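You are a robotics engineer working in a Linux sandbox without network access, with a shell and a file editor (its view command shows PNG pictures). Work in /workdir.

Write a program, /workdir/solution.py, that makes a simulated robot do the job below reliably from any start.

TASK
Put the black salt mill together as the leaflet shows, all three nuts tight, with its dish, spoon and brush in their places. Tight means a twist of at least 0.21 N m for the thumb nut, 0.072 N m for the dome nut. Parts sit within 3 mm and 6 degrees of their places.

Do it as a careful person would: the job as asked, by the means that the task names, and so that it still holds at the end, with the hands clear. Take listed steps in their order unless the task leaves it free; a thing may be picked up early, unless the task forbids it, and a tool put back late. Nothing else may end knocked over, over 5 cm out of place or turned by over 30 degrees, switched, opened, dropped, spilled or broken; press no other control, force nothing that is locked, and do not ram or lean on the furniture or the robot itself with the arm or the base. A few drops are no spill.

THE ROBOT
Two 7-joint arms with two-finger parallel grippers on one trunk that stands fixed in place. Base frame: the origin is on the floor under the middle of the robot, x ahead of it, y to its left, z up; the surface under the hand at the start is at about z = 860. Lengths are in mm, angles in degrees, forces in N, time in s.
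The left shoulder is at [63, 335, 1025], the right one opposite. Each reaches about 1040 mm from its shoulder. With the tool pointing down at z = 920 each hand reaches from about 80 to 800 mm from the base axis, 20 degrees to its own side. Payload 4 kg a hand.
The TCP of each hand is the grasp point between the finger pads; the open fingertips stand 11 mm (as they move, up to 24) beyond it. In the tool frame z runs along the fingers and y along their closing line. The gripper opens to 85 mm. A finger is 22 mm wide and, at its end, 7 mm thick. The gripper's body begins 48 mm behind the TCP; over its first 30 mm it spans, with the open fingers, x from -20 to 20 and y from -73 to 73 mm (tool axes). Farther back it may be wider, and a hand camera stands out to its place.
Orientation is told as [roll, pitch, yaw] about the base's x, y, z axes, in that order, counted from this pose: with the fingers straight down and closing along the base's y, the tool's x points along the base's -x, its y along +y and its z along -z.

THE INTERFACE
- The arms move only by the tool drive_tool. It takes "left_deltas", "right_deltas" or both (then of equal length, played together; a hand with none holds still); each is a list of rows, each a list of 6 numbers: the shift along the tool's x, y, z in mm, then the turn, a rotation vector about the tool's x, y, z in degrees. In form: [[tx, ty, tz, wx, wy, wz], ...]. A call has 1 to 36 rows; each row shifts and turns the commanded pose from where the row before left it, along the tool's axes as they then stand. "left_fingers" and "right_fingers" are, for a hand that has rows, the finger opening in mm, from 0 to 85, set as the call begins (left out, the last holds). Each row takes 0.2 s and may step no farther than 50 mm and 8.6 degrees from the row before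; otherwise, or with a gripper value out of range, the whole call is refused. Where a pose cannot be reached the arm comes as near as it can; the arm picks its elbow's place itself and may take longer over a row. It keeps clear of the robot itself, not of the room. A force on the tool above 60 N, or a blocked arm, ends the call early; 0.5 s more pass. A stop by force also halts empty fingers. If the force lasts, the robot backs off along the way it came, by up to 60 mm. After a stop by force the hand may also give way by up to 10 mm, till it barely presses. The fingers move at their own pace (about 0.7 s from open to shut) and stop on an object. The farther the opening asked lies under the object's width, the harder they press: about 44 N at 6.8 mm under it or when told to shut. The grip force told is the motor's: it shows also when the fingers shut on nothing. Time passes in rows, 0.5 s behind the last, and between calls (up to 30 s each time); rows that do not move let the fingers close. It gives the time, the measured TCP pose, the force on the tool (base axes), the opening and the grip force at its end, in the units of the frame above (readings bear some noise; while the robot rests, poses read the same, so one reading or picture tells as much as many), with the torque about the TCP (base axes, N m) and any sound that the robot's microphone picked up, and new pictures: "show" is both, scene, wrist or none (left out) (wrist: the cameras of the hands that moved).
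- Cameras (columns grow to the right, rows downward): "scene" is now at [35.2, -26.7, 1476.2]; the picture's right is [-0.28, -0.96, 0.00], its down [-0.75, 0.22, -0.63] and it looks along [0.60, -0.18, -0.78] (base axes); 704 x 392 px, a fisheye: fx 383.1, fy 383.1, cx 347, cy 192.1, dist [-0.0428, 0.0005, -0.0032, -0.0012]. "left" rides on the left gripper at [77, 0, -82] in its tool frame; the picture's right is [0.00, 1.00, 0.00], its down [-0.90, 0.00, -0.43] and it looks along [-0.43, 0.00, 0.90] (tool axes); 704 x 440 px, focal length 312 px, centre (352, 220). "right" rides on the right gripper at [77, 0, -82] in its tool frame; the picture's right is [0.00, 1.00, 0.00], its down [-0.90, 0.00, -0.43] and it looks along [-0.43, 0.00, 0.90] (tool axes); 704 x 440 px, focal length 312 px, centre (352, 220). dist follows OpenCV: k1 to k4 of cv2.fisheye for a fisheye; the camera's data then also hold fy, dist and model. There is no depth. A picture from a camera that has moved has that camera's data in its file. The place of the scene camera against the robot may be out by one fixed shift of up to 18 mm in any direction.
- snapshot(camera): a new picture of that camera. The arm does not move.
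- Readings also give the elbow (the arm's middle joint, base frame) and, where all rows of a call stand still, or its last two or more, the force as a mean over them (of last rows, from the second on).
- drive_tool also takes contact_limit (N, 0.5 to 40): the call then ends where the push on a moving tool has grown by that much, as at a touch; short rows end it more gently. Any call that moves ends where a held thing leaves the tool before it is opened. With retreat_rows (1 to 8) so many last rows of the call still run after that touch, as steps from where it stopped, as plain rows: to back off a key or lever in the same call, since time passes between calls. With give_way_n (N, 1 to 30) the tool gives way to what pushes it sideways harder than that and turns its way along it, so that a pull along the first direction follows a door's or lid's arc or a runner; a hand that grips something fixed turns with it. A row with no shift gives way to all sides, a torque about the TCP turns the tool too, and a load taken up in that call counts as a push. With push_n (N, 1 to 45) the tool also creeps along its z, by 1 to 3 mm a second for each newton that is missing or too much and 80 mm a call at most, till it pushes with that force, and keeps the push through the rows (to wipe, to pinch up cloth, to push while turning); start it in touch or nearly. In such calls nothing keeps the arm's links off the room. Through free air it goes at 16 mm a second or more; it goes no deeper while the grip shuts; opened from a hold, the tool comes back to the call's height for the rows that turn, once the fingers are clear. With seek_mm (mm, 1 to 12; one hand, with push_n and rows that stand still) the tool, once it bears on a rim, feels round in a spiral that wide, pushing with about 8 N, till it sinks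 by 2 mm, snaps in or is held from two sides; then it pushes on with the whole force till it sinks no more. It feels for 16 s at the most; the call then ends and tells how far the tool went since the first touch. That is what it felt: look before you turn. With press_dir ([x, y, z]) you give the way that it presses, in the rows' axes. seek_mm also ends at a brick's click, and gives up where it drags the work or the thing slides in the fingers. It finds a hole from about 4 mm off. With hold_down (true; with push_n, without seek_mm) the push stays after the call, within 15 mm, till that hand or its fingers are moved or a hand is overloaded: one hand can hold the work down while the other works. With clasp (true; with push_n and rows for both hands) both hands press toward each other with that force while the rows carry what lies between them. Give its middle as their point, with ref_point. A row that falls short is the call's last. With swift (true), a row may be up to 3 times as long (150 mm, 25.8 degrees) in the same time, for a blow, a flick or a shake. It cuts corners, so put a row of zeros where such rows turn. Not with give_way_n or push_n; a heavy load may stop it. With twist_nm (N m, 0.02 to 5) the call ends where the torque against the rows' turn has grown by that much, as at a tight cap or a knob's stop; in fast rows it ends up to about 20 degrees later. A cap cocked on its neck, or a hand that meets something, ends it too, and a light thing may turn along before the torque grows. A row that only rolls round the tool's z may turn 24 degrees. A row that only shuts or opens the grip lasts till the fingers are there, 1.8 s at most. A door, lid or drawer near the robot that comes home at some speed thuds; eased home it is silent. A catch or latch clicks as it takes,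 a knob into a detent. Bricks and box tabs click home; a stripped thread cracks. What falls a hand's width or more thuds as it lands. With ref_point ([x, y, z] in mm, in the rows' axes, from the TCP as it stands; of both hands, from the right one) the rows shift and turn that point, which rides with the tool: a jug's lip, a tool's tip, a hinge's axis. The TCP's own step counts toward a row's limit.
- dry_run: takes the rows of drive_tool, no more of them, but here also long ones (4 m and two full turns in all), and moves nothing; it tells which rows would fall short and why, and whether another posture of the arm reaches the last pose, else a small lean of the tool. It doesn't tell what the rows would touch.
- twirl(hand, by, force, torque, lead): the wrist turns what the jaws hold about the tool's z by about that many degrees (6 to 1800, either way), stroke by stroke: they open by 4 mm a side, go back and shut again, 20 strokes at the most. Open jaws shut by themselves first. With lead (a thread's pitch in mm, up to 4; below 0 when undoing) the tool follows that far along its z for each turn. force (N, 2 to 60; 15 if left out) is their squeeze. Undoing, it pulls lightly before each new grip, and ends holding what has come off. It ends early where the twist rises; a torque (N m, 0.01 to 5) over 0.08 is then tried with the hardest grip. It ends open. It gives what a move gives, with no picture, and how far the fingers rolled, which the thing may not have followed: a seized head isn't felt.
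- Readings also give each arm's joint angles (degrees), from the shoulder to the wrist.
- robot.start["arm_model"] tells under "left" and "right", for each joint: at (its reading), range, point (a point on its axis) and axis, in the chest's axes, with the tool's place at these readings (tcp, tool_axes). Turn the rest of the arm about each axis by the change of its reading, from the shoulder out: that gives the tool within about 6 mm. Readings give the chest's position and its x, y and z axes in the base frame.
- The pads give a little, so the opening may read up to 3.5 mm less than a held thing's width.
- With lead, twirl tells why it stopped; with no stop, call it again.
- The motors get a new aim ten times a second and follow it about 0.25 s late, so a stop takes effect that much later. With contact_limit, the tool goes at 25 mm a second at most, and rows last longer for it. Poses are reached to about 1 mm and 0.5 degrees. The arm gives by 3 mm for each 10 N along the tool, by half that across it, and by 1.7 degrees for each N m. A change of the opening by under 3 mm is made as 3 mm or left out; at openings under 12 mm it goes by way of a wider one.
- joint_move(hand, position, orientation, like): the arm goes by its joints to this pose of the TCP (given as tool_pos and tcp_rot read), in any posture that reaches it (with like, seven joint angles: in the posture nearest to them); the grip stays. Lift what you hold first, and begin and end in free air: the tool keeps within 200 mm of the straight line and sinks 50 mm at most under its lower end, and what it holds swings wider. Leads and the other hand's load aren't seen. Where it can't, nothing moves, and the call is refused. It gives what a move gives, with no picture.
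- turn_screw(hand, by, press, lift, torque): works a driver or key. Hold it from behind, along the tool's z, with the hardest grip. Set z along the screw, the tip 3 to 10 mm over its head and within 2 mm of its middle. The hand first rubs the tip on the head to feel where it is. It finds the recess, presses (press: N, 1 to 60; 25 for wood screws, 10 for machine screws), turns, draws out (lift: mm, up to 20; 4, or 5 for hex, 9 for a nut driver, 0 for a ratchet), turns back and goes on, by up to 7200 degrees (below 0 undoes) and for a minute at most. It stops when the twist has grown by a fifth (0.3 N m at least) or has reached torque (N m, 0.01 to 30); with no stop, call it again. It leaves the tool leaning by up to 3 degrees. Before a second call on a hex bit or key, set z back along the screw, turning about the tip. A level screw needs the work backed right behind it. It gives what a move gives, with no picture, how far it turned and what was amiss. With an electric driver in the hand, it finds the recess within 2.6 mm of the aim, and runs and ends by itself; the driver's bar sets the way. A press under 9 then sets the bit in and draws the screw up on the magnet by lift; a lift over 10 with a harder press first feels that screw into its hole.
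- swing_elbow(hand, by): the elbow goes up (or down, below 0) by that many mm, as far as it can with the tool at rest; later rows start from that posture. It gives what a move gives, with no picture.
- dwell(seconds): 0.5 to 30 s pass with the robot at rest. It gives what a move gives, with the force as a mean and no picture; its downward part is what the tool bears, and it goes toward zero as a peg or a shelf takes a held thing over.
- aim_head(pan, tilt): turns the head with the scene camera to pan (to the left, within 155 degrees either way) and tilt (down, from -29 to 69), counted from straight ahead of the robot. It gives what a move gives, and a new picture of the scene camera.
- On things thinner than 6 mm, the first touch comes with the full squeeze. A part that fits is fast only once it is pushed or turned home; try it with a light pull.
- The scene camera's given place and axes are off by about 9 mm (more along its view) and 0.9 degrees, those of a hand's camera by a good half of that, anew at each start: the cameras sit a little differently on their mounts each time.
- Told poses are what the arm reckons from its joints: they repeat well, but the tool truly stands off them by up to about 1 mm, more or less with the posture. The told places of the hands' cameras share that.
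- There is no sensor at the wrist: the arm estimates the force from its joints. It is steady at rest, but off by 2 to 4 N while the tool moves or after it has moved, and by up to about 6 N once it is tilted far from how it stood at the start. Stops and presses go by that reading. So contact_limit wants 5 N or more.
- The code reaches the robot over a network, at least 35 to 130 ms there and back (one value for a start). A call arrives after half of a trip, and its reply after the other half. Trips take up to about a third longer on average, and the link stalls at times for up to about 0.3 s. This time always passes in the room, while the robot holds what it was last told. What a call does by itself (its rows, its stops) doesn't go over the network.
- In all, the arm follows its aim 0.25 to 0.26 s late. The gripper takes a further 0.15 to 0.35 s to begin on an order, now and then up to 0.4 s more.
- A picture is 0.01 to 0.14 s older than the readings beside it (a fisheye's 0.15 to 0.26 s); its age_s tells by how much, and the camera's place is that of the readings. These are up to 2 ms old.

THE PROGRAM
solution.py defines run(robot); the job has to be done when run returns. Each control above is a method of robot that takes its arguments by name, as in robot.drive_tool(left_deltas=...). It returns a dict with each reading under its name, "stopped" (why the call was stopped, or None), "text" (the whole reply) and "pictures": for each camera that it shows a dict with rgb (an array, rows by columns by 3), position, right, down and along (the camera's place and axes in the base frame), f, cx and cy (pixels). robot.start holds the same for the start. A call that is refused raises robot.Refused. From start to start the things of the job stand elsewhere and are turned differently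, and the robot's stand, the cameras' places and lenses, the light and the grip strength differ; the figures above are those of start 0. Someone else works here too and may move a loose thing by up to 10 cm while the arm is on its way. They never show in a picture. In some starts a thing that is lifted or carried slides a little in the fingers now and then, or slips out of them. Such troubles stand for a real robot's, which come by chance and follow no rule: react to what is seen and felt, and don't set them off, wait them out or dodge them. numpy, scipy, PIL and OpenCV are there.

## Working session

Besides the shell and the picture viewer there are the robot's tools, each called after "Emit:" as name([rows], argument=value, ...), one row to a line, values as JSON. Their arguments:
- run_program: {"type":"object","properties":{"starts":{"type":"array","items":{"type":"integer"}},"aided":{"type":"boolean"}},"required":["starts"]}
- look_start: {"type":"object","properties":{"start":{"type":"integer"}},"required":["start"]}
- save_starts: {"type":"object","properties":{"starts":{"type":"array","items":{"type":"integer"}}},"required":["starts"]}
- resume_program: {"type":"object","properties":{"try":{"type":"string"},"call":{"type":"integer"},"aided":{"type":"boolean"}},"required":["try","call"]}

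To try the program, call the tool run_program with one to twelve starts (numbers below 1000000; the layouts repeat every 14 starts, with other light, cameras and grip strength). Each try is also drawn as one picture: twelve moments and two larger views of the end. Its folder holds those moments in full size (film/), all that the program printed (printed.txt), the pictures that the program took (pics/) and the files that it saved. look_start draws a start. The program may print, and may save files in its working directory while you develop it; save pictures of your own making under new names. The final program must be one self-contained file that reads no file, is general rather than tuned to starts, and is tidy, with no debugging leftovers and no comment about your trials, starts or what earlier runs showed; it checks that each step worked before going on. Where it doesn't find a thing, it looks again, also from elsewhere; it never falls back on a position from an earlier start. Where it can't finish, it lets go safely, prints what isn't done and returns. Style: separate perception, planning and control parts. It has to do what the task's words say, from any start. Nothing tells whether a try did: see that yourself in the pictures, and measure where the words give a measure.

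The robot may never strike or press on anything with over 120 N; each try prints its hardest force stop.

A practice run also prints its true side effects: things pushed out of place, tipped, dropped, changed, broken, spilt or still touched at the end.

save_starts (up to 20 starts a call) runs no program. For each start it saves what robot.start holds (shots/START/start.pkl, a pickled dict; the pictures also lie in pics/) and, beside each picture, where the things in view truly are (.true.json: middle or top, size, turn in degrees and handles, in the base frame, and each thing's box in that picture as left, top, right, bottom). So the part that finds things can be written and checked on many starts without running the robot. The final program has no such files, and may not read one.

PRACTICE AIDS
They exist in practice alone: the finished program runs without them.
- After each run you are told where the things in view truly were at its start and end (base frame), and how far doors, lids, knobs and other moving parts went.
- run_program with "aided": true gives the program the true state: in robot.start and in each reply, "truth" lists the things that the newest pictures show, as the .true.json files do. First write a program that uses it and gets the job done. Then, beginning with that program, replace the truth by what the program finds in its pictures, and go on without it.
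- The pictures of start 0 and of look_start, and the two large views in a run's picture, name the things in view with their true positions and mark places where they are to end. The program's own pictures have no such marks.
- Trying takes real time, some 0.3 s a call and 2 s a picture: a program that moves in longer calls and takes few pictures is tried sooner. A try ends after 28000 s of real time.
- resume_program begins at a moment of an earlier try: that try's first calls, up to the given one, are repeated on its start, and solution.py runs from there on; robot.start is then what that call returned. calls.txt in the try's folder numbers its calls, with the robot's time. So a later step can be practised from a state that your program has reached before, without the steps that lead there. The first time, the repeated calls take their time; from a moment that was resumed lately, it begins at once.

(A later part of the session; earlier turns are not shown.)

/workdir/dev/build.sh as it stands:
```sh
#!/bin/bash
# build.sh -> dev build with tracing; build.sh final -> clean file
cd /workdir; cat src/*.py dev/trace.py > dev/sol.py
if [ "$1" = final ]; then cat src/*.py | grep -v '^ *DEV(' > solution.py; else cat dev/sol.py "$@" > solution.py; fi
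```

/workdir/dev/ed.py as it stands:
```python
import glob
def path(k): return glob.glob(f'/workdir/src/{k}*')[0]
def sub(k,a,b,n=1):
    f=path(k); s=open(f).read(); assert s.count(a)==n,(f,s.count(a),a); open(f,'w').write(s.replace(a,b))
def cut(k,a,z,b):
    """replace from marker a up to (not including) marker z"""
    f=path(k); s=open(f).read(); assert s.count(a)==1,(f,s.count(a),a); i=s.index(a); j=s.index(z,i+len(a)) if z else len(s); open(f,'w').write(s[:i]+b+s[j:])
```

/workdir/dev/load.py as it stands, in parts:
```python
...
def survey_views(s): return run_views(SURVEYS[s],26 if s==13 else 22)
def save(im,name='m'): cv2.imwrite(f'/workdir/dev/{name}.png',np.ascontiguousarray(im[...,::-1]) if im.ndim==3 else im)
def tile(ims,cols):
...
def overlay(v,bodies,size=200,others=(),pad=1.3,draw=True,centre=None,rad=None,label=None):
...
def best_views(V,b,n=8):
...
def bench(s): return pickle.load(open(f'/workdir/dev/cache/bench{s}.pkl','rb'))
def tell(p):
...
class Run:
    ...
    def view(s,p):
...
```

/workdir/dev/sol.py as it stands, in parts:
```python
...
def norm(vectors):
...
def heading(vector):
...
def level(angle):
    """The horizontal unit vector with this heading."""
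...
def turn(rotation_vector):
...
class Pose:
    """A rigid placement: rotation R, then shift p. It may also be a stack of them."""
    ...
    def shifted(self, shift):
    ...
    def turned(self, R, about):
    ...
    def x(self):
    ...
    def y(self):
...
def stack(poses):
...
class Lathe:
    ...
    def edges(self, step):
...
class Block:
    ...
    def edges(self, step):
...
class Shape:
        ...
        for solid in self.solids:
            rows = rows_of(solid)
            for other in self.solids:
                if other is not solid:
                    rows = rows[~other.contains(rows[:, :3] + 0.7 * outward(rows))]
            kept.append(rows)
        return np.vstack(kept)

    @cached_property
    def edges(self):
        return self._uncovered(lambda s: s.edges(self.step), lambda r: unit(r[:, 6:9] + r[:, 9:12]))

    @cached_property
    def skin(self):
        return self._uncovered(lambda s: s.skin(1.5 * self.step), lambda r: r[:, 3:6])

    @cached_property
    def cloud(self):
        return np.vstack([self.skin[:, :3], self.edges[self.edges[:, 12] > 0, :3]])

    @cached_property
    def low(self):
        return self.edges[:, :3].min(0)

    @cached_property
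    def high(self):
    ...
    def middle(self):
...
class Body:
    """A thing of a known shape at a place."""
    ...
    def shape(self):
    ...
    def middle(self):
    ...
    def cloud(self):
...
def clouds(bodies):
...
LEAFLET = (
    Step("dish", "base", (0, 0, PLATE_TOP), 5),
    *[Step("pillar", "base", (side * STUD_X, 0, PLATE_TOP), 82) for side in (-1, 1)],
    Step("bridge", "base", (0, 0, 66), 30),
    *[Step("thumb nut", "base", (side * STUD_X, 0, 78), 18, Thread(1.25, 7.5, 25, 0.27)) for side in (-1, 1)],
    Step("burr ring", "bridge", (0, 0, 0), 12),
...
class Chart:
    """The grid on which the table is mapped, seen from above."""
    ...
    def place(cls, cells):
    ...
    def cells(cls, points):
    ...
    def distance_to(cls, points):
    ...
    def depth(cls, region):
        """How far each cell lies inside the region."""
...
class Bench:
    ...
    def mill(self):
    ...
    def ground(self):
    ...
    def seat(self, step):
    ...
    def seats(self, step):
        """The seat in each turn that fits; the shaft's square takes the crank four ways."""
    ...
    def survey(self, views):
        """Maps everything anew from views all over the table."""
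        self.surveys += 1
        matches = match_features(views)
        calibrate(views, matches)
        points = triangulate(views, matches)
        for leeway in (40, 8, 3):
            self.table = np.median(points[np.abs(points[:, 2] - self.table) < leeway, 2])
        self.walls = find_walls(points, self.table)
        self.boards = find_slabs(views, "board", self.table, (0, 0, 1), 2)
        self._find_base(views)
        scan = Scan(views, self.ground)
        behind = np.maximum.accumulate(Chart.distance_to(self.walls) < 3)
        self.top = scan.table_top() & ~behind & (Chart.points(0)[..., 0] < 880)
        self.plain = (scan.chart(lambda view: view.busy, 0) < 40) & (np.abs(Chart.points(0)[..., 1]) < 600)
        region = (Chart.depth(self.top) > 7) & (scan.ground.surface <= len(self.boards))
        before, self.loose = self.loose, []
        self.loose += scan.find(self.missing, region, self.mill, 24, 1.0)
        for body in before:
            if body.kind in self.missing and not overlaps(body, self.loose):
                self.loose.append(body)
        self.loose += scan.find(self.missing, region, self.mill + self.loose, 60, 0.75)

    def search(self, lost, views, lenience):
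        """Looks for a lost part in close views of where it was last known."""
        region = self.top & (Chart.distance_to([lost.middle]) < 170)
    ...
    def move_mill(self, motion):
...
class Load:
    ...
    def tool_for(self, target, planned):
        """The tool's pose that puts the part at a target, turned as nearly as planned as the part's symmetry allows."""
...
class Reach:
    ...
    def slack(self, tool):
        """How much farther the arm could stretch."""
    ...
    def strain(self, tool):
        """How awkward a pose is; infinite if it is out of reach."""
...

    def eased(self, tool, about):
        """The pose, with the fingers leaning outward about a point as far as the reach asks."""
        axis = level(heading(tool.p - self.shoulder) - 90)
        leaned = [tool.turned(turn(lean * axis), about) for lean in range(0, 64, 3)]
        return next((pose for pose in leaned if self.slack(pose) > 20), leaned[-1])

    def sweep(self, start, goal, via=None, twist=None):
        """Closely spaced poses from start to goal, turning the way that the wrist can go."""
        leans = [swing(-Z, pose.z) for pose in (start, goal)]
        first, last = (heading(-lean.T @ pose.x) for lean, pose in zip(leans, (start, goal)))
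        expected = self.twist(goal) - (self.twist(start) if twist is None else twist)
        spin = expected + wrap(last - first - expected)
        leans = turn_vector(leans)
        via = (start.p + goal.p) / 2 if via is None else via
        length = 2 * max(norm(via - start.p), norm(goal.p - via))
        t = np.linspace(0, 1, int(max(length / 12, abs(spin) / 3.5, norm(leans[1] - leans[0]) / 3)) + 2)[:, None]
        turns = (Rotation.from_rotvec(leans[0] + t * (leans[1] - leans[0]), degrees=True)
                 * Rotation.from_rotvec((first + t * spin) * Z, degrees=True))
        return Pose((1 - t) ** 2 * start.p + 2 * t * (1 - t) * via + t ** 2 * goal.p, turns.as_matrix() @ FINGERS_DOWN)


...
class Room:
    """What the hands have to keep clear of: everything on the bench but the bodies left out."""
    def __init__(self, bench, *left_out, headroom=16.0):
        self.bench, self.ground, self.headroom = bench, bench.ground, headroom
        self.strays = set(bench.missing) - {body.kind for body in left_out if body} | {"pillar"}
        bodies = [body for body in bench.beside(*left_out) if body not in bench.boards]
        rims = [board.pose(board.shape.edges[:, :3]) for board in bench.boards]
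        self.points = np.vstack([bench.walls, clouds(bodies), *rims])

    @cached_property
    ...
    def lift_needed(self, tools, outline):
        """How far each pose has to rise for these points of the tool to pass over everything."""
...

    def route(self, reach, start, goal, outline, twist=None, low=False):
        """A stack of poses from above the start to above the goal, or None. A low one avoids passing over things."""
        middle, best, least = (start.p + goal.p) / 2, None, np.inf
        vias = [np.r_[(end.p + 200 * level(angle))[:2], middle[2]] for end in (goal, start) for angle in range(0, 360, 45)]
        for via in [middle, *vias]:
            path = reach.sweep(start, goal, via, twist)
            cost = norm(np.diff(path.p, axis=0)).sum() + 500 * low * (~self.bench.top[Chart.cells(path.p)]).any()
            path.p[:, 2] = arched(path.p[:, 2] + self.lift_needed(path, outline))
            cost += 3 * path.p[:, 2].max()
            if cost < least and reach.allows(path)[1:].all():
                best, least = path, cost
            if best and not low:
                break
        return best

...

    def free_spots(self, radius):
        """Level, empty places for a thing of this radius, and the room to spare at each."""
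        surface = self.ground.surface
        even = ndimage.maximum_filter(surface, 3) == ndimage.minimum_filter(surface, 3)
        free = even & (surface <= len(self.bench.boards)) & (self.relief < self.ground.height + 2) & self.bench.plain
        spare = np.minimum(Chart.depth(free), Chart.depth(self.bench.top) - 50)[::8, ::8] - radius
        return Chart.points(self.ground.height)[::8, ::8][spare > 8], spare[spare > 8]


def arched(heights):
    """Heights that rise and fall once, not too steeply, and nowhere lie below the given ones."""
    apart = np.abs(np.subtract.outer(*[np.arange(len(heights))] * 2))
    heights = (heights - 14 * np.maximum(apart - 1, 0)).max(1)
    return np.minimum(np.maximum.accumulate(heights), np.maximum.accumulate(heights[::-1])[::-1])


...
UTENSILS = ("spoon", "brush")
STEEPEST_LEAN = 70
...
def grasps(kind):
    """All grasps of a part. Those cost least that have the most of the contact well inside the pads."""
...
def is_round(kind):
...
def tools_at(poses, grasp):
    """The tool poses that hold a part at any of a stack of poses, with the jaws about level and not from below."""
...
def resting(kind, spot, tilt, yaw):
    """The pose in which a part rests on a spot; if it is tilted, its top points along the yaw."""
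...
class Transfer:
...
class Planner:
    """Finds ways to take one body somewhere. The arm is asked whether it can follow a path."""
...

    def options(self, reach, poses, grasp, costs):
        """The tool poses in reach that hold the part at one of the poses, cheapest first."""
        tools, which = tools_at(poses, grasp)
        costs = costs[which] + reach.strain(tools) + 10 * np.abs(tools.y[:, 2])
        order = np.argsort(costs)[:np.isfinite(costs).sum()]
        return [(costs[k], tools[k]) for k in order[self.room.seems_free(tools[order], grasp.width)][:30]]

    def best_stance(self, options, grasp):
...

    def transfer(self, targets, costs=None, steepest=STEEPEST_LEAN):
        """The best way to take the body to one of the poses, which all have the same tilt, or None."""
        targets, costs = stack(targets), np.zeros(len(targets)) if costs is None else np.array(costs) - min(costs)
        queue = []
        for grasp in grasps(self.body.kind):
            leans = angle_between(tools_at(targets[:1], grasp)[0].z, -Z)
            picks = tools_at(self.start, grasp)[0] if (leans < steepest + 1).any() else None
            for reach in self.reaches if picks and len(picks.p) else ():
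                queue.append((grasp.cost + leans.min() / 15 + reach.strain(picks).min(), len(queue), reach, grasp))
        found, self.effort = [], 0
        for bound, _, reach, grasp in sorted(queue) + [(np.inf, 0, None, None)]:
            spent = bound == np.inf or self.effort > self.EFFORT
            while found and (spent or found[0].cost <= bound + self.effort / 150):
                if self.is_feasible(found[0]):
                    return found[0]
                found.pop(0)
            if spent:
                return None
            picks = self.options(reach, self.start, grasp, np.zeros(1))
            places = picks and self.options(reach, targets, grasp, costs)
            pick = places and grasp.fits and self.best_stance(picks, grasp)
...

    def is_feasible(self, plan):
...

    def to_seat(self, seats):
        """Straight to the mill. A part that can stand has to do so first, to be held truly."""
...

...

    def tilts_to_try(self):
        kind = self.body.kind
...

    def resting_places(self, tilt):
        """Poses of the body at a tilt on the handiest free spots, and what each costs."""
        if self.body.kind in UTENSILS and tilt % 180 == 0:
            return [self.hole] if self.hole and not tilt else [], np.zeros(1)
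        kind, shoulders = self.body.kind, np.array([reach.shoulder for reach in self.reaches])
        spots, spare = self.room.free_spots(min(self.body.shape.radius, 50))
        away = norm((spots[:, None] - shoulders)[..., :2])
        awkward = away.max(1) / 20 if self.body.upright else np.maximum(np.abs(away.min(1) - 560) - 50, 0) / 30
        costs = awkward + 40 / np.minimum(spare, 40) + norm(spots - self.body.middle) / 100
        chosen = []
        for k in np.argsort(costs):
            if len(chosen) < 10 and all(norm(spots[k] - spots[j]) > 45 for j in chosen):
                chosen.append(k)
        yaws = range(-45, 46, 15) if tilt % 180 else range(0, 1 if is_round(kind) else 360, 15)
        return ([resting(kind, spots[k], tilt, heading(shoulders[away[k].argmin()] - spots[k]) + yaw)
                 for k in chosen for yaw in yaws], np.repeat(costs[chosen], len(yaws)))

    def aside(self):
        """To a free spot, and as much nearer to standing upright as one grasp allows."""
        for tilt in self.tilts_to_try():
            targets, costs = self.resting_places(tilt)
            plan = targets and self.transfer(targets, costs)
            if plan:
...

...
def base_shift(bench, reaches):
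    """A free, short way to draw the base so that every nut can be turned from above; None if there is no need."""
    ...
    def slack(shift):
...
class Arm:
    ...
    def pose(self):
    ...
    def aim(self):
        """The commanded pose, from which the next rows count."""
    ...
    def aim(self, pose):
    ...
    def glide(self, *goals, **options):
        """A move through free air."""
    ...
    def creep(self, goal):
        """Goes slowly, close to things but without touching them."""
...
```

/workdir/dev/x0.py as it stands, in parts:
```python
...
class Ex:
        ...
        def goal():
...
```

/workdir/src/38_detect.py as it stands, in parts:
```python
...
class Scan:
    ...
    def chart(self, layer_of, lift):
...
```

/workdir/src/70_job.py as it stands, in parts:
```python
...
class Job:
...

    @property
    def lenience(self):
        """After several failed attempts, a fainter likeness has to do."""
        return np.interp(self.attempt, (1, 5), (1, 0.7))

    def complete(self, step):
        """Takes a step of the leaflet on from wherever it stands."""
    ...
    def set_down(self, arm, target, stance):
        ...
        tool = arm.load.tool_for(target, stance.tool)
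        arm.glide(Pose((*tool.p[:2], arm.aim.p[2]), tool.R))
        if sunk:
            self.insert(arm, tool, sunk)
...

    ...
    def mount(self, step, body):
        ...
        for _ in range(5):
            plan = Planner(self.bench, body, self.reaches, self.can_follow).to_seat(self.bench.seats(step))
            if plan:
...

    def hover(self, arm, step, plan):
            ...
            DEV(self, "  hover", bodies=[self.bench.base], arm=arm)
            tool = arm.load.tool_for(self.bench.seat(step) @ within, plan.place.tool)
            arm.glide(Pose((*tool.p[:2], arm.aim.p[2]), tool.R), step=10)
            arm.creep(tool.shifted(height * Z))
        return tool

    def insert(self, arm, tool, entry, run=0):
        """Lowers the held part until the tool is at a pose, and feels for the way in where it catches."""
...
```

```bash
cd /workdir/dev && export OMP_NUM_THREADS=1 OPENBLAS_NUM_THREADS=1; cat > t13.py <<'E'
from load import *
# offline planning of whole jobs
for s in map(int,sys.argv[1:]):
    B=bench(s); T0=time.time()
    for b in list(B.loose):
        if not b.upright and b.kind not in UTENSILS and norm(b.middle-B.base.pose.p)<170:
            p=Planner(B,b,REACH,lambda *a:True).aside(); print(s,'clear',b.kind,round(b.tilt),tell(p),flush=True)
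            if p: B.loose.remove(b); B.loose.insert(0,Body(b.kind,p.target))
    sh=base_shift(B,REACH)
    if sh is not None: print(s,'shift',sh); B.move_mill(Pose(sh))
    for st in LEAFLET:
        for k in range(5):
            c=[b for b in B.loose if b.kind==st.kind]
            if not c: break
            b=min(c,key=lambda b:not b.upright); t0=time.time(); P=Planner(B,b,REACH,lambda *a:True)
            p=P.to_seat(B.seats(st)); direct=bool(p); p=p or P.aside()
            if not p or (not direct and (b.upright or p.cost>17)) or direct and p.cost>11 or time.time()-t0>12: print(s,st.kind,round(b.tilt),'D' if direct else 'A',f'{time.time()-t0:.0f}s',tell(p),flush=True)
            B.loose.remove(b)
            if direct or not p: break
            B.loose.insert(0,Body(b.kind,p.target))
        B.mounted[st]=Body(st.kind,B.seat(st)@Pose(R=turn(-90*Z*(st.kind=='crank'))))
    print(s,'total',round(time.time()-T0))
E
(timeout 560 python t13.py 0 1 2 3 4 5 6 > /tmp/a.txt 2>&1 &  timeout 560 python t13.py 7 8 9 10 11 12 13 > /tmp/b.txt 2>&1; wait); cat /tmp/a.txt /tmp/b.txt | cut -c1-170
```

```text
0 clear hopper 91 r w50.4 g1.7 | [620, -252, 895] l39 w[75, 37, 86] o16 c3.9 | [579, -357, 926] l-50 w[99, -38, 84] o16 c4.6 ->tilt0
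0 total 36
1 shift [-46.   0.   0.]
1 total 30
2 thumb nut 180 A 1s l w29.6 g10.5 | [687, 391, 882] l60 w[71, -58, -67] o16 c6.2 | [560, 197, 908] l-30 w[98, 16, -49] o16 c2.1 ->tilt90
2 total 34
3 clear pillar 72 r w22.6 g5.0 | [734, 79, 901] l52 w[67, 51, 40] o16 c9.2 | [560, 34, 925] l-20 w[85, 19, -88] o16 c1.9 ->tilt0
3 shift [-39.84 -23.     0.  ]
3 thumb nut 180 A 1s l w29.6 g9.9 | [574, 425, 884] l55 w[106, -38, -99] o16 c5.5 | [563, 293, 907] l-35 w[102, 18, -50] o16 c2.5 ->tilt90
3 total 39
4 total 31
5 clear thumb nut 44 l w29.6 g4.2 | [515, 95, 890] l-19 w[74, 15, -62] o16 c1.8 | [548, 184, 906] l25 w[34, 21, 49] o16 c1.7 ->tilt0
5 thumb nut 180 A 1s r w29.6 g9.9 | [685, 73, 885] l55 w[68, 55, 48] o5 c7.5 | [536, 171, 908] l-35 w[71, 35, -120] o16 c6.2 ->tilt90
5 spoon 0 D 14s l w4.3 g4.3 | [623, 328, 971] l15 w[78, 15, 89] o16 c1.7 | [611, -62, 981] l15 w[83, 14, 54] o5 c2.7 ->tilt0
5 total 36
6 clear shaft 99 r w9.8 g3.8 | [644, -174, 889] l-29 w[89, -25, 83] o9 c2.8 | [580, 142, 938] l70 w[36, 69, 48] o16 c7.6 ->tilt0
6 total 24
7 clear grip 180 l w23.4 g7.3 | [663, -191, 883] l65 w[53, -64, -36] o16 c9.0 | [505, 11, 888] l-25 w[93, 15, -49] o16 c3.3 ->tilt90
7 shaft 98 A 0s NONE
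7 total 35
8 shift [-46.   0.   0.]
8 thumb nut 180 A 1s l w29.6 g9.6 | [505, 555, 885] l50 w[102, -32, -109] o16 c5.1 | [513, 466, 905] l-40 w[102, -19, 48] o16 c3.5 ->tilt90
8 total 30
9 total 26
10 crank 90 A 2s r w72.8 g17.1 | [598, -292, 899] l-20 w[40, -16, 133] o12 c3.4 | [594, -285, 896] l70 w[37, -70, -75] o12 c7.8 ->tilt0
10 total 35
11 thumb nut 180 A 2s l w29.6 g10.5 | [413, 56, 883] l60 w[93, 42, 106] o16 c6.3 | [496, 139, 909] l-30 w[96, -11, 31] o16 c2.8 ->tilt90
11 total 31
12 clear pillar 90 l w22.6 g1.7 | [562, 165, 889] l-20 w[74, 17, -69] o16 c1.3 | [575, 288, 929] l70 w[104, 54, 84] o16 c7.1 ->tilt0
12 total 34
13 shift [-46.   0.   0.]
13 bridge 11 A 15s NONE
13 thumb nut 180 A 1s l w29.6 g11.0 | [602, 449, 882] l65 w[92, -55, -81] o16 c6.7 | [565, 467, 893] l-25 w[90, 14, -47] o16 c1.7 ->tilt90
13 shaft 99 A 1s r w9.8 g10.5 | [702, -494, 890] l-41 w[83, 40, -87] o16 c6.9 | [608, -513, 921] l60 w[100, -51, -77] o16 c5.9 ->tilt0
13 hopper 90 A 4s r w50.4 g4.0 | [825, -127, 900] l-41 w[31, 25, -105] o5 c10.2 | [670, -253, 922] l60 w[104, -52, -69] o16 c5.8 ->tilt0
13 dome nut 93 A 1s r w21.4 g8.8 | [657, -436, 888] l-28 w[57, -28, 112] o16 c3.5 | [594, -527, 883] l65 w[100, 53, 79] o16 c6.5 ->tilt0
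13 spoon 0 A 18s NONE
13 total 56
```

```bash
cd /workdir/dev && export OMP_NUM_THREADS=1 OPENBLAS_NUM_THREADS=1; cat >> load.py <<'E'
def topmap(B,centre,rad=200,px=500,extra=()):
    """x up, y left"""
    im=np.full((px,px,3),255,np.uint8); s=px/2/rad
    def put(P,c):
        q=np.rint(px/2-s*(P[:,:2]-np.array(centre)[:2])).astype(int); q=q[((q>=0)&(q<px)).all(1)]; im[q[:,0],q[:,1]]=c
    put(B.walls[B.walls[:,2]<B.table+10],(255,0,0)); put(B.walls[(B.walls[:,2]>B.table+100)&(B.walls[:,2]<B.table+105)],(255,150,150))
    for b in B.boards: put(b.pose(b.shape.edges[:,:3]),(0,150,0))
    for b in B.mill+B.loose:
        put(b.cloud,(0,0,0)); q=np.rint(px/2-s*(b.middle[:2]-np.array(centre)[:2])).astype(int); cv2.putText(im,b.kind,(int(q[1])+8,int(q[0])-8),0,.35,(0,0,255),1)
    for P in extra: put(P,(255,0,255))
    return im
E
cat > /tmp/q.py <<'E'
import sys; sys.path.insert(0,'/workdir/dev')
from load import *
ims=[]
for s,k in((7,'shaft'),(13,'bridge'),(13,'spoon')):
    B=bench(s); b=[x for x in B.loose if x.kind==k][0]; print(s,k,b.middle,b.pose.z,b.pose.x,b.score,heading(B.base.pose.x),B.base.pose.p)
    V,*_=survey_views(s); vs=best_views(V,b,2)
    ims+= [topmap(B,b.middle,170,400)]+[overlay(v,[b],400,pad=1.6) for v in vs]
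save(tile(ims,3))
E
python /tmp/q.py
```

```text
7 shaft [ 605.67 -583.08  869.9 ] [-0.03 -0.99 -0.15] [ 0.35  0.13 -0.93] 0.4948430906829048 53.54733987656071 [572.64 -94.49 860.5 ]
13 bridge [769.38 394.27 883.01] [0.01 0.19 0.98] [ 0.36  0.91 -0.18] 0.8399388395174635 -119.52040009063217 [633.08  10.85 860.92]
13 spoon [673.99 355.79 918.08] [0. 0. 1.] [-0.05 -1.    0.  ] 0.7917701699094452 -119.52040009063217 [633.08  10.85 860.92]
```

View /workdir/dev/m.png

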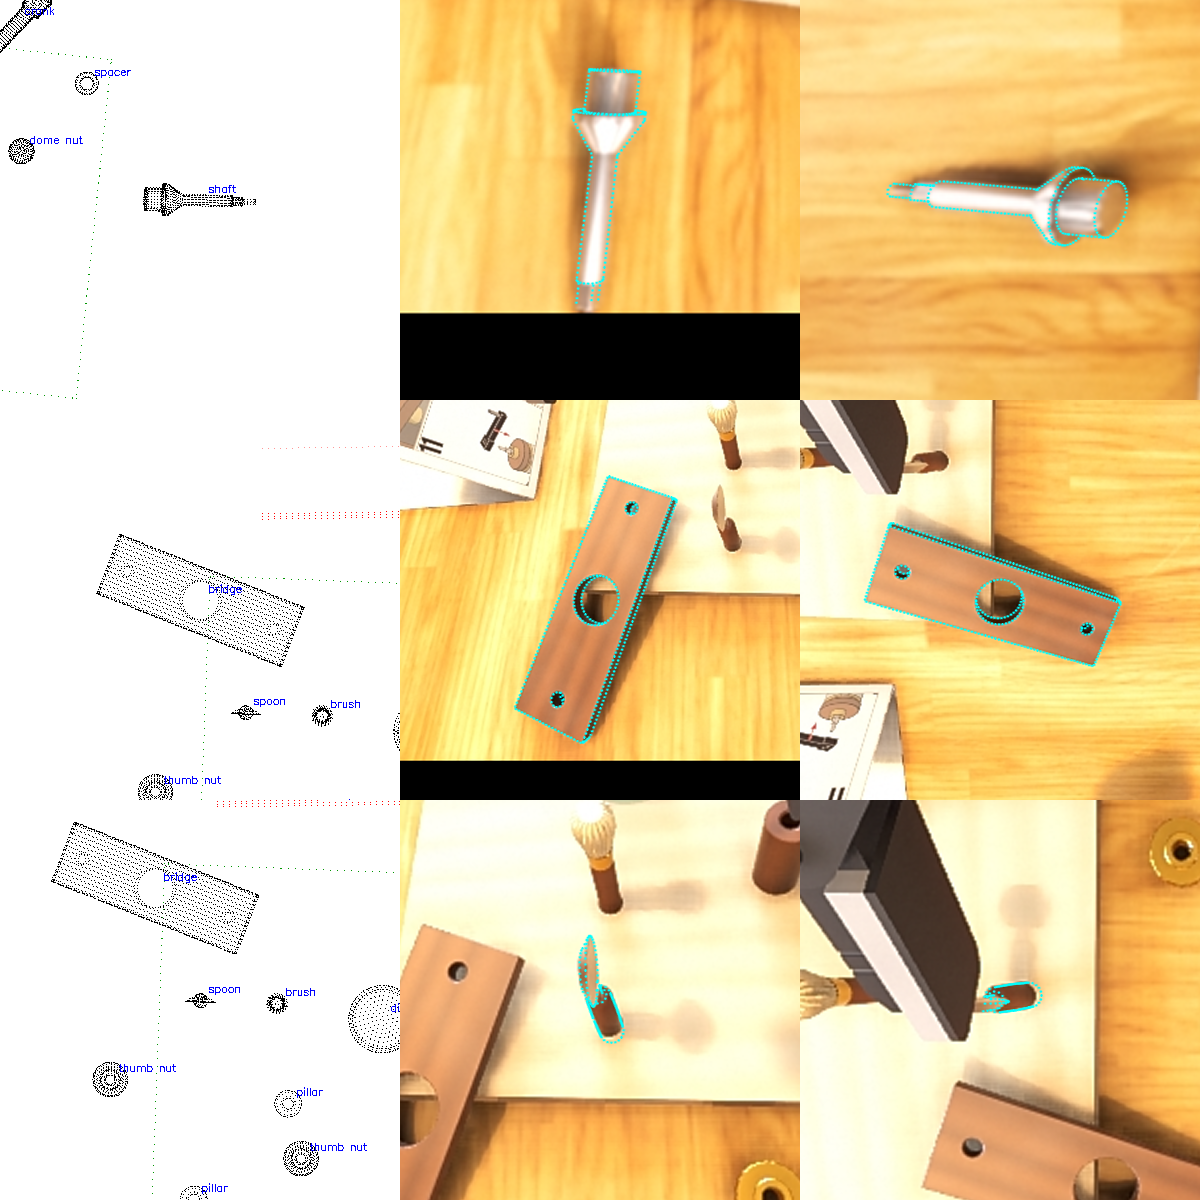

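```bash
cd /workdir/dev && export OMP_NUM_THREADS=1 OPENBLAS_NUM_THREADS=1; cat > why.py <<'E'
from load import *
def why(P,targets,steepest=70):
    T=stack(targets); C=Counter(); ex=[]
    for g in grasps(P.body.kind):
        if not len(tools_at(T[:1],g)[0].p) or not len(tools_at(P.start,g)[0].p): continue
        for r in P.reaches:
            C[r.hand,'0geom']+=1
            if not np.isfinite(r.strain(tools_at(P.start,g)[0])).any(): continue
            C[r.hand,'1reach']+=1
            a=P.options(r,P.start,g,np.zeros(1))
            if not a: continue
            C[r.hand,'2pickfree']+=1
            b=P.options(r,T,g,np.zeros(len(targets)))
            if not b: continue
            C[r.hand,'3placefree']+=1
            if not g.fits: continue
            C[r.hand,'4fits']+=1
            a=P.best_stance(a,g)
            if not a: continue
            C[r.hand,'5pick']+=1
            b=P.best_stance(b,g)
            if not b: continue
            C[r.hand,'6place']+=1; ex.append(Transfer(r.hand,g,a,b))
    print(sorted(C.items()))
    ex.sort(key=lambda p:p.cost); f=[P.is_feasible(p) for p in ex[:400]]; print('feasible',sum(f),len(f),[k for k,x in enumerate(f) if x][:3])
    for p in ex[:2]+[p for p,x in zip(ex,f) if x][:2]: print('  ',tell(p))
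    return ex
E
cat > /tmp/q.py <<'E'
import sys; sys.path.insert(0,'/workdir/dev')
from why import *
B=bench(7); b=[x for x in B.loose if x.kind=='shaft'][0]; P=Planner(B,b,REACH,lambda *a:True); print(B.table,b.cloud[:,2].min())
for t in (0,99): why(P,P.resting_places(t)[0])
B=bench(13); B.move_mill(Pose((-46,0,0))); b=[x for x in B.loose if x.kind=='bridge'][0]; P=Planner(B,b,REACH,lambda *a:True)
why(P,P.resting_places(0)[0])
B.loose=[x for x in B.loose if x.kind in UTENSILS]
for st in LEAFLET[:-2]: B.mounted[st]=Body(st.kind,B.seat(st)@Pose(R=turn(-90*Z*(st.kind=='crank'))))
b=[x for x in B.loose if x.kind=='spoon'][0]; P=Planner(B,b,REACH,lambda *a:True); why(P,B.seats(LEAFLET[-2]))
E
timeout 550 python /tmp/q.py
```

```text
860.0749672939098 860.6100928921154Traceback (most recent call last):
  File "/tmp/q.py", line 4, in <module>
    for t in (0,99): why(P,P.resting_places(t)[0])
                     ~~~^^^^^^^^^^^^^^^^^^^^^^^^^^
  File "/workdir/dev/why.py", line 5, in why
    if not len(tools_at(T[:1],g)[0].p) or not len(tools_at(P.start,g)[0].p): continue
               ~~~~~~~~^^^^^^^^^
  File "/workdir/dev/sol.py", line 1770, in tools_at
    tools = poses[:, None] @ (symmetries(grasp.kind) @ grasp.tool)
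            ~~~~~~~~~~~~~~~^~~~~~~~~~~~~~~~~~~~~~~~~~~~~~~~~~~~~~~
  File "/workdir/dev/sol.py", line 99, in __matmul__
    return Pose((self.R @ other.p[..., None])[..., 0] + self.p, self.R @ other.R)
                 ~~~~~~~^~~~~~~~~~~~~~~~~~~~
ValueError: matmul: Input operand 1 has a mismatch in its core dimension 0, with gufunc signature (n?,k),(k,m?)->(n?,m?) (size 3 is different from 1)
```

```bash
cd /workdir/dev && export OMP_NUM_THREADS=1 OPENBLAS_NUM_THREADS=1; cat > /tmp/q2.py <<'E'
import sys; sys.path.insert(0,'/workdir/dev')
from why import *
ims=[]
for s in range(14):
    B=bench(s); R=Room(B); print(s,B.top.mean().round(2),(B.plain&B.top).mean().round(2),[len(R.free_spots(r)[0]) for r in (17,30,50)],end=' | ')
    im=np.uint8(np.dstack([B.top,B.plain&B.top,R.relief>R.ground.height+2])*200); im[R.ground.surface>0]//=2; ims.append(im[::-1,::-1][:,30:470])
save(tile(ims,3))
E
python /tmp/q2.py; sed -i 's/^for t in (0,99).*//' /tmp/q.py; timeout 550 python /tmp/q.py
```

```text
0 0.5 0.27 [85, 24, 2] | 1 0.53 0.29 [73, 28, 0] | 2 0.52 0.28 [76, 32, 7] | 3 0.51 0.26 [80, 30, 5] | 4 0.59 0.34 [143, 72, 15] | 5 0.52 0.27 [82, 41, 3] | 6 0.51 0.28 [56, 12, 2] | 7 0.51 0.3 [80, 18, 0] | 8 0.59 0.3 [110, 49, 9] | 9 0.58 0.34 [109, 31, 2] | 10 0.48 0.28 [67, 29, 1] | 11 0.53 0.33 [121, 43, 0] | 12 0.57 0.35 [140, 67, 15] | 13 0.5 0.28 [67, 21, 4] | 860.0749672939098 860.6100928921154
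[(('left', '0geom'), 11956), (('left', '1reach'), 10816), (('left', '2pickfree'), 5614), (('left', '3placefree'), 62), (('left', '4fits'), 46), (('right', '0geom'), 11956), (('right', '1reach'), 58), (('right', '2pickfree'), 24), (('right', '3placefree'), 6), (('right', '4fits'), 6)]
feasible 0 0 []
[(('left', '0geom'), 11956), (('left', '1reach'), 7630), (('left', '2pickfree'), 6651), (('left', '3placefree'), 1728), (('left', '4fits'), 976), (('left', '5pick'), 976), (('left', '6place'), 340), (('right', '0geom'), 11956), (('right', '1reach'), 523), (('right', '2pickfree'), 241)]
feasible 0 340 []
   l w4.3 g1.6 | [675, 356, 969] l-0 w[83, 0, 85] o16 c0.5 | [657, 23, 979] l-0 w[99, 0, 88] o9 c5.1 ->tilt0
   l w4.3 g1.8 | [675, 356, 971] l-0 w[84, 0, 85] o16 c0.5 | [657, 23, 981] l-0 w[99, 0, 88] o9 c4.9 ->tilt0
```

View /workdir/dev/m.png

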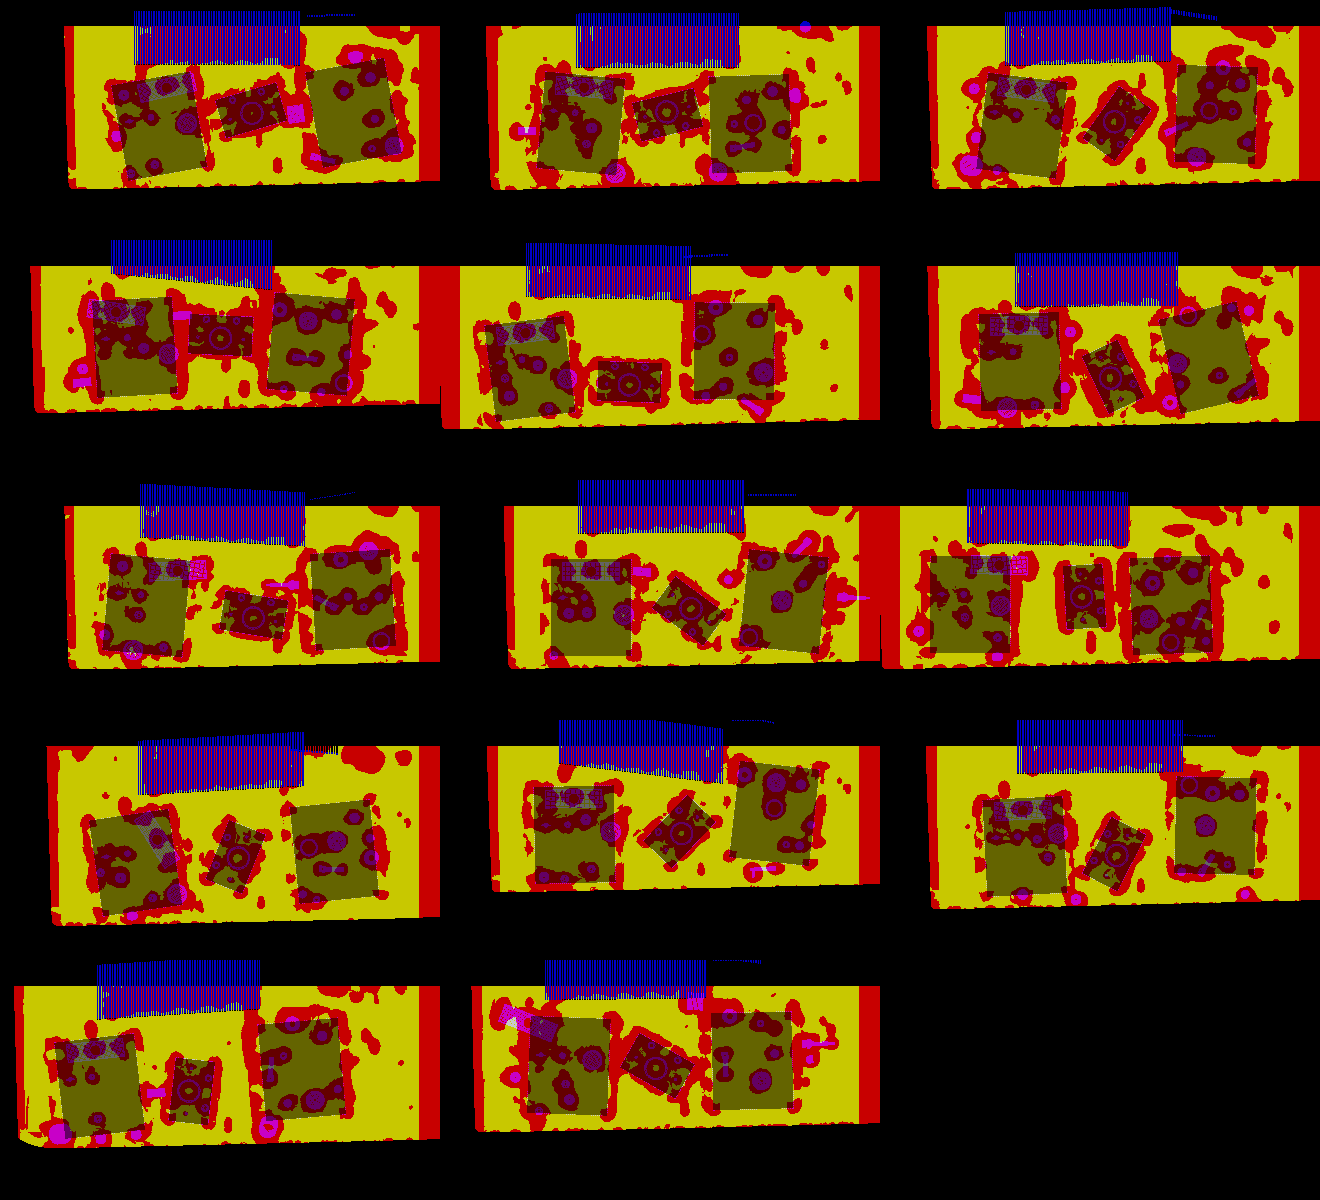

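```bash
cd /workdir && export OMP_NUM_THREADS=1 OPENBLAS_NUM_THREADS=1 && cat > /tmp/e3.py <<'E'
import sys; sys.path.insert(0,'/workdir/dev')
from ed import *
sub('39','''        self.plain = (scan.chart(lambda view: view.busy, 0) < 40) & (np.abs(Chart.points(0)[..., 1]) < 600)
''','')
sub('39','''self.mill + self.loose, 60, 0.75)
''','''self.mill + self.loose, 60, 0.75)
        explained = Chart.distance_to(np.vstack([self.rims, clouds(self.mill + self.loose)])) < 25
        self.plain = explained | (scan.chart(lambda view: view.busy, 0) < 40)
''')
sub('39','''    @property
    def rotor(self):''','''    @property
    def rims(self):
        return np.vstack([np.zeros((0, 3)), *(board.pose(board.shape.edges[:, :3]) for board in self.boards)])

    @property
    def rotor(self):''')
sub('40','''        rims = [board.pose(board.shape.edges[:, :3]) for board in bench.boards]
        self.points = np.vstack([bench.walls, clouds(bodies), *rims])
''','''        self.points = np.vstack([bench.walls, bench.rims, clouds(bodies)])
''')
cut('40','    def eased(','\n    def sweep','''    def eased(self, tool, about, slack=20):
        """The pose, with the fingers leaning outward about a point as far as the reach asks."""
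        axis = level(heading(tool.p - self.shoulder) - 90)
        leaned = (tool.turned(turn(lean * axis), about) for lean in range(64))
        return next((pose for pose in leaned if self.slack(pose) > slack), tool)
''')
sub('40','''    def route(self, reach, start''','''    def above(self, reach, tool, outline):
        """The pose lifted over everything, and leaning about its lowest point as far as the reach then asks."""
        for _ in range(3):
            points = tool(outline)
            tool = reach.eased(tool, points[points[:, 2].argmin()], 11)
            tool = tool.shifted(self.lift_needed(tool, outline) * Z)
        return tool

    def route(self, reach, start''')
sub('40','''        middle, best, least = (start.p + goal.p) / 2, None, np.inf
''','''        start, goal = self.above(reach, start, outline), self.above(reach, goal, outline)
        middle, best, least = (start.p + goal.p) / 2, None, np.inf
''')
cut('40','    def free_spots(','\n\ndef arched','''    @cached_property
    def spare(self):
        """How far each cell lies inside a level, empty stretch that is well away from the table's edge."""
        surface = self.ground.surface
        even = ndimage.maximum_filter(surface, 3) == ndimage.minimum_filter(surface, 3)
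        empty = (surface <= len(self.bench.boards)) & (self.relief < self.ground.height + 2) & self.bench.plain
        safe = (Chart.depth(self.bench.top) > 50) & (np.abs(Chart.points(0)[..., 1]) < 600)
        return Chart.depth(even & empty & safe)
''')
cut('44','''        kind, shoulders = self.body.kind''','\n    def aside','''        kind, shoulders = self.body.kind, np.array([reach.shoulder for reach in self.reaches])
        spots = Chart.points(self.room.ground.height)[::8, ::8].reshape(-1, 3)
        spare = self.room.spare[Chart.cells(spots)] - self.body.shape.high[1]
        spots, spare = spots[spare > 8], spare[spare > 8]
        away = norm((spots[:, None] - shoulders)[..., :2])
        awkward = away.max(1) / 20 if self.body.upright else np.maximum(np.abs(away.min(1) - 560) - 50, 0) / 30
        costs = awkward + 40 / np.minimum(spare, 40) + norm(spots - self.body.middle) / 100
        yaws = range(-45, 46, 15) if tilt % 180 else range(0, 1 if is_round(kind) else 360, 15)
        poses, chosen = [], []
        for k in np.argsort(costs):
            if len(set(chosen)) < 10 and (norm(spots[chosen] - spots[k]) > 45).all():
                for yaw in yaws:
                    pose = resting(kind, spots[k], tilt, heading(shoulders[away[k].argmin()] - spots[k]) + yaw)
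                    if self.room.spare[Chart.cells(pose(self.body.shape.cloud))].min() > 8:
                        poses.append(pose)
                        chosen.append(k)
        return poses, costs[chosen]
''')
sub('44','''    def options(self, reach, poses, grasp, costs):
        """The tool poses in reach that hold the part at one of the poses, cheapest first."""
        tools, which = tools_at(poses, grasp)
        costs = costs[which] + reach.strain(tools) + 10 * np.abs(tools.y[:, 2])
''','''    def options(self, reach, poses, grasp, costs, rise=15):
        """The tool poses that hold the part at one of the poses and can rise straight up from it, cheapest first."""
        tools, which = tools_at(poses, grasp)
        strain = np.maximum(reach.strain(tools), reach.strain(tools.shifted(rise * Z)))
        costs = costs[which] + strain + 10 * np.abs(tools.y[:, 2])
''')
sub('44','def transfer(self, targets, costs=None, steepest=STEEPEST_LEAN):','def transfer(self, targets, costs=None, rise=15, steepest=STEEPEST_LEAN):')
sub('44','picks = self.options(reach, self.start, grasp, np.zeros(1))','picks = self.options(reach, self.start, grasp, np.zeros(1), 25)')
sub('44','places = picks and self.options(reach, targets, grasp, costs)','places = picks and self.options(reach, targets, grasp, costs, rise)')
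cut('44','    def to_seat(self, seats):','    def tilts_to_try','''    def to_seat(self, step):
        """Straight to the mill. A round part that can stand has to do so first, to be held truly."""
        seats, rise = self.room.bench.seats(step), max(step.entry - 5, 10)
        if step.kind == "bridge" or step.kind in UTENSILS and (self.body.upright or not self.hole):
            return self.transfer(seats, rise=rise)
        return self.transfer(seats, rise=rise, steepest=35) if self.body.upright else None

''')
sub('70','.to_seat(self.bench.seats(step))','.to_seat(step)')
sub('70','''        arm.glide(Pose((*tool.p[:2], arm.aim.p[2]), tool.R))
        if sunk:''','''        arm.creep(tool.shifted((sunk + 8) * Z))
        if sunk:''')
sub('70','''            tool = arm.load.tool_for(self.bench.seat(step) @ within, plan.place.tool)
            arm.glide(Pose((*tool.p[:2], arm.aim.p[2]), tool.R), step=10)
            arm.creep(tool.shifted(height * Z))
''','''            tool = arm.load.tool_for(self.bench.seat(step) @ within, plan.place.tool)
            arm.creep(arm.reach.eased(tool.shifted(height * Z), self.bench.seat(step).p + height * Z, 6))
''')
E
python /tmp/e3.py; dev/build.sh; cd dev; sed -i 's/P.to_seat(B.seats(st))/P.to_seat(st)/; s/B=bench(s); T0/B=bench(s); B.plain|=Chart.distance_to(np.vstack([B.rims,clouds(B.mill+B.loose)]))<25; T0/; s/direct and p.cost>11/direct and (p.cost>11 or st.kind in UTENSILS) or st.kind in("shaft","bridge") and not b.upright/' t13.py; (timeout 560 python t13.py 0 1 2 3 4 5 6 > /tmp/a.txt 2>&1 &  timeout 560 python t13.py 13 7 8 9 10 11 12 > /tmp/b.txt 2>&1; wait); cat /tmp/a.txt /tmp/b.txt | grep -v -E "total|nut 180" | cut -c1-170
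```

```text
0 clear hopper 91 r w50.4 g1.7 | [620, -252, 895] l39 w[75, 37, 86] o16 c3.9 | [579, -357, 926] l-50 w[99, -38, 84] o16 c4.7 ->tilt0
0 burr ring 64 A 2s r w42 g3.0 | [789, -405, 895] l15 w[84, -14, 9] o16 c7.4 | [617, -307, 899] l70 w[36, -70, -72] o16 c9.0 ->tilt0
0 spoon 0 D 8s l w4.3 g1.6 | [595, 275, 968] l20 w[66, -20, -72] o16 c1.4 | [658, -34, 978] l20 w[70, -15, -37] o16 c1.4 ->tilt0
0 brush 0 D 2s r w17.6 g2.0 | [601, 202, 968] l25 w[57, -7, -11] o16 c1.7 | [684, -132, 979] l25 w[80, 25, 63] o16 c1.7 ->tilt0
1 shift [-46.   0.   0.]
1 spoon 0 D 8s l w4.3 g1.6 | [627, 318, 970] l0 w[76, 0, 85] o16 c0.5 | [534, -79, 979] l-0 w[87, 0, -36] o9 c0.8 ->tilt0
1 brush 0 D 1s l w17.6 g2.0 | [620, 253, 971] l-0 w[76, 0, -45] o16 c0.0 | [514, 9, 981] l-0 w[77, 0, -11] o16 c0.0 ->tilt0
2 spoon 0 D 9s l w4.3 g2.9 | [623, 314, 968] l10 w[75, 10, 82] o16 c1.1 | [599, -117, 978] l10 w[80, 1, 4] o5 c3.5 ->tilt0
2 brush 0 D 1s l w17.6 g2.0 | [614, 249, 969] l-0 w[75, 0, -36] o16 c0.0 | [525, -63, 980] l-0 w[84, 0, 20] o16 c0.0 ->tilt0
3 clear pillar 72 r w22.6 g5.0 | [734, 79, 901] l52 w[67, 51, 40] o16 c9.4 | [560, 34, 925] l-20 w[85, 19, -88] o16 c2.0 ->tilt0
3 shift [-39.84 -23.     0.  ]
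3 spoon 0 D 10s l w4.3 g1.5 | [663, 348, 967] l25 w[84, -24, -81] o16 c2.1 | [681, 23, 977] l25 w[81, -24, -55] o16 c2.8 ->tilt0
3 brush 0 D 2s l w17.6 g2.0 | [663, 273, 969] l15 w[66, 13, 50] o16 c1.0 | [672, -71, 979] l15 w[75, 0, 0] o16 c3.0 ->tilt0
4 spoon 0 D 8s l w4.3 g1.6 | [592, 479, 968] l5 w[76, -5, -98] o16 c1.3 | [581, 135, 978] l5 w[74, -5, -71] o9 c0.4 ->tilt0
4 brush 0 D 1s l w17.6 g2.0 | [600, 412, 969] l-0 w[74, 0, -30] o16 c0.0 | [576, 44, 980] l-0 w[81, 0, 12] o16 c0.0 ->tilt0
5 clear thumb nut 44 l w29.6 g4.2 | [515, 95, 890] l-19 w[74, 15, -62] o16 c1.8 | [548, 184, 906] l25 w[34, 21, 49] o16 c1.7 ->tilt0
5 spoon 0 D 9s l w4.3 g2.7 | [623, 323, 976] l5 w[77, 5, 92] o16 c1.1 | [607, -64, 986] l5 w[95, 4, 58] o16 c3.9 ->tilt0
5 brush 0 D 1s l w17.6 g2.0 | [623, 260, 971] l5 w[72, -4, -57] o16 c0.3 | [526, -100, 981] l5 w[80, -2, -21] o16 c0.3 ->tilt0
6 clear shaft 99 r w9.8 g3.8 | [644, -174, 889] l-29 w[89, -25, 83] o9 c2.8 | [649, -171, 920] l70 w[85, 66, 66] o16 c8.0 ->tilt0
6 spoon 0 D 9s l w4.3 g1.6 | [621, 305, 968] l15 w[78, -15, -89] o16 c1.7 | [607, -62, 979] l15 w[83, -14, -57] o16 c2.0 ->tilt0
6 brush 0 D 2s l w17.6 g2.0 | [611, 238, 970] l15 w[53, -6, -22] o16 c1.0 | [587, -152, 980] l15 w[72, 1, 3] o16 c1.4 ->tilt0
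13 shift [-46.   0.   0.]
13 bridge 11 D 9s l w54 g3.0 | [773, 406, 891] l20 w[67, 17, 58] o16 c1.9 | [582, 2, 943] l30 w[82, -29, -78] o16 c2.6 ->tilt0
13 shaft 99 A 1s r w9.8 g9.0 | [702, -493, 891] l-32 w[72, 32, -83] o16 c5.7 | [611, -530, 921] l70 w[84, 65, 70] o16 c7.3 ->tilt0
13 hopper 90 A 5s r w50.4 g2.9 | [824, -129, 901] l-35 w[33, 13, -105] o9 c8.7 | [669, -287, 924] l70 w[85, 66, 65] o16 c7.4 ->tilt0
13 spoon 0 D 10s l w4.3 g1.6 | [675, 356, 969] l-0 w[83, 0, 85] o16 c0.5 | [657, 23, 979] l-0 w[99, 0, 88] o9 c5.6 ->tilt0
13 brush 0 D 2s l w17.6 g2.0 | [669, 293, 970] l10 w[69, -7, -39] o16 c0.7 | [610, -53, 980] l10 w[75, -2, -9] o16 c0.7 ->tilt0
7 clear grip 180 r w23.4 g3.2 | [659, -207, 886] l0 w[70, 0, -39] o16 c0.0 | [648, -198, 886] l0 w[69, 0, 0] o16 c0.0 ->tilt180
7 shaft 98 A 1s r w9.8 g2.9 | [605, -602, 888] l-28 w[98, 23, -76] o16 c3.9 | [603, -537, 924] l70 w[84, -65, -70] o16 c7.3 ->tilt0
7 grip 180 A 3s r w23.4 g7.3 | [647, -215, 884] l65 w[74, 62, 71] o16 c7.1 | [605, -323, 907] l-25 w[95, 14, -50] o16 c2.8 ->tilt90
7 spoon 0 D 9s l w4.3 g2.3 | [607, 290, 974] l-0 w[75, 0, 95] o16 c0.9 | [502, -98, 984] l0 w[85, 0, -82] o16 c0.4 ->tilt0
7 brush 0 D 1s l w17.6 g2.0 | [606, 225, 970] l-0 w[75, 0, -7] o16 c0.0 | [556, -26, 980] l-0 w[84, 0, -1] o16 c0.0 ->tilt0
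8 shift [-46.   0.   0.]
8 spoon 0 D 8s l w4.3 g1.6 | [617, 473, 967] l-0 w[77, 0, 76] o16 c0.2 | [610, 2, 978] l-0 w[90, 0, 34] o9 c2.1 ->tilt0
8 brush 0 D 1s l w17.6 g2.0 | [615, 408, 969] l-0 w[75, 0, -28] o16 c0.0 | [520, -3, 980] l-0 w[78, 0, 55] o16 c0.0 ->tilt0
9 spoon 0 D 8s l w4.3 g1.6 | [549, 342, 969] l5 w[67, -5, -83] o16 c0.8 | [522, 12, 979] l5 w[69, 1, 13] o9 c0.3 ->tilt0
9 brush 0 D 2s l w17.6 g2.0 | [556, 277, 970] l5 w[63, -3, -39] o16 c0.3 | [605, -23, 981] l5 w[82, 2, 25] o16 c0.3 ->tilt0
10 spoon 0 D 8s l w4.3 g1.6 | [644, 342, 969] l5 w[79, -5, -89] o16 c1.0 | [622, 5, 979] l5 w[81, -1, -13] o9 c0.3 ->tilt0
10 brush 0 D 2s l w17.6 g2.2 | [643, 280, 972] l15 w[72, -15, -69] o16 c1.0 | [683, -58, 982] l15 w[79, 5, 16] o16 c3.7 ->tilt0
11 spoon 0 D 8s l w4.3 g1.6 | [606, 312, 969] l5 w[73, -5, -84] o16 c0.8 | [536, 18, 979] l5 w[70, 0, 6] o9 c0.3 ->tilt0
11 brush 0 D 1s l w17.6 g2.0 | [607, 246, 970] l5 w[68, -3, -35] o16 c0.3 | [616, -25, 980] l5 w[84, 2, 19] o16 c1.1 ->tilt0
12 clear pillar 90 l w22.6 g1.7 | [562, 165, 889] l-20 w[74, 17, -69] o16 c1.3 | [575, 288, 929] l70 w[104, 54, 84] o16 c7.7 ->tilt0
12 spoon 0 D 8s l w4.3 g1.8 | [601, 448, 971] l-0 w[75, 0, 84] o16 c0.5 | [604, 32, 981] l0 w[86, 0, 22] o9 c0.5 ->tilt0
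12 brush 0 D 1s l w17.6 g2.0 | [608, 383, 970] l-0 w[74, 0, -4] o16 c0.0 | [515, 43, 980] l0 w[74, 0, 41] o16 c0.0 ->tilt0
```

```bash
cd /workdir && export OMP_NUM_THREADS=1 OPENBLAS_NUM_THREADS=1 && cat > /tmp/e4.py <<'E'
import sys; sys.path.insert(0,'/workdir/dev')
from ed import *
sub('44','''    def resting_places(self, tilt):
        """Poses of the body at a tilt on the handiest free spots, and what each costs."""''','''    def resting_places(self, tilt, beyond=0):
        """Poses of the body at a tilt on the handiest free spots beyond a distance, and what each costs."""''')
sub('44','''        spots, spare = spots[spare > 8], spare[spare > 8]
''','''        usable = (spare > 8) & (norm(spots - self.body.middle) > beyond)
        spots, spare = spots[usable], spare[usable]
''')
sub('44','''            targets, costs = self.resting_places(tilt)
            plan =''','''            targets, costs = self.resting_places(tilt, 100 * (abs(abs(tilt) - self.body.tilt) < 30))
            plan =''')
E
python /tmp/e4.py; dev/build.sh; cd dev; python t13.py 7 | cut -c1-170
```

```text
7 clear grip 180 r w23.4 g3.2 | [659, -207, 886] l0 w[70, 0, -39] o16 c0.0 | [648, -318, 905] l0 w[69, 0, 0] o16 c0.0 ->tilt180
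7 shaft 98 A 1s r w9.8 g2.9 | [605, -602, 888] l-28 w[98, 23, -76] o16 c3.9 | [603, -537, 924] l70 w[84, -65, -70] o16 c7.3 ->tilt0
7 spoon 0 D 8s l w4.3 g2.3 | [607, 290, 974] l-0 w[75, 0, 95] o16 c0.9 | [502, -98, 984] l0 w[85, 0, -82] o16 c0.4 ->tilt0
7 brush 0 D 1s l w17.6 g2.0 | [606, 225, 970] l-0 w[75, 0, -7] o16 c0.0 | [556, -26, 980] l-0 w[84, 0, -1] o16 c0.0 ->tilt0
7 total 39
```

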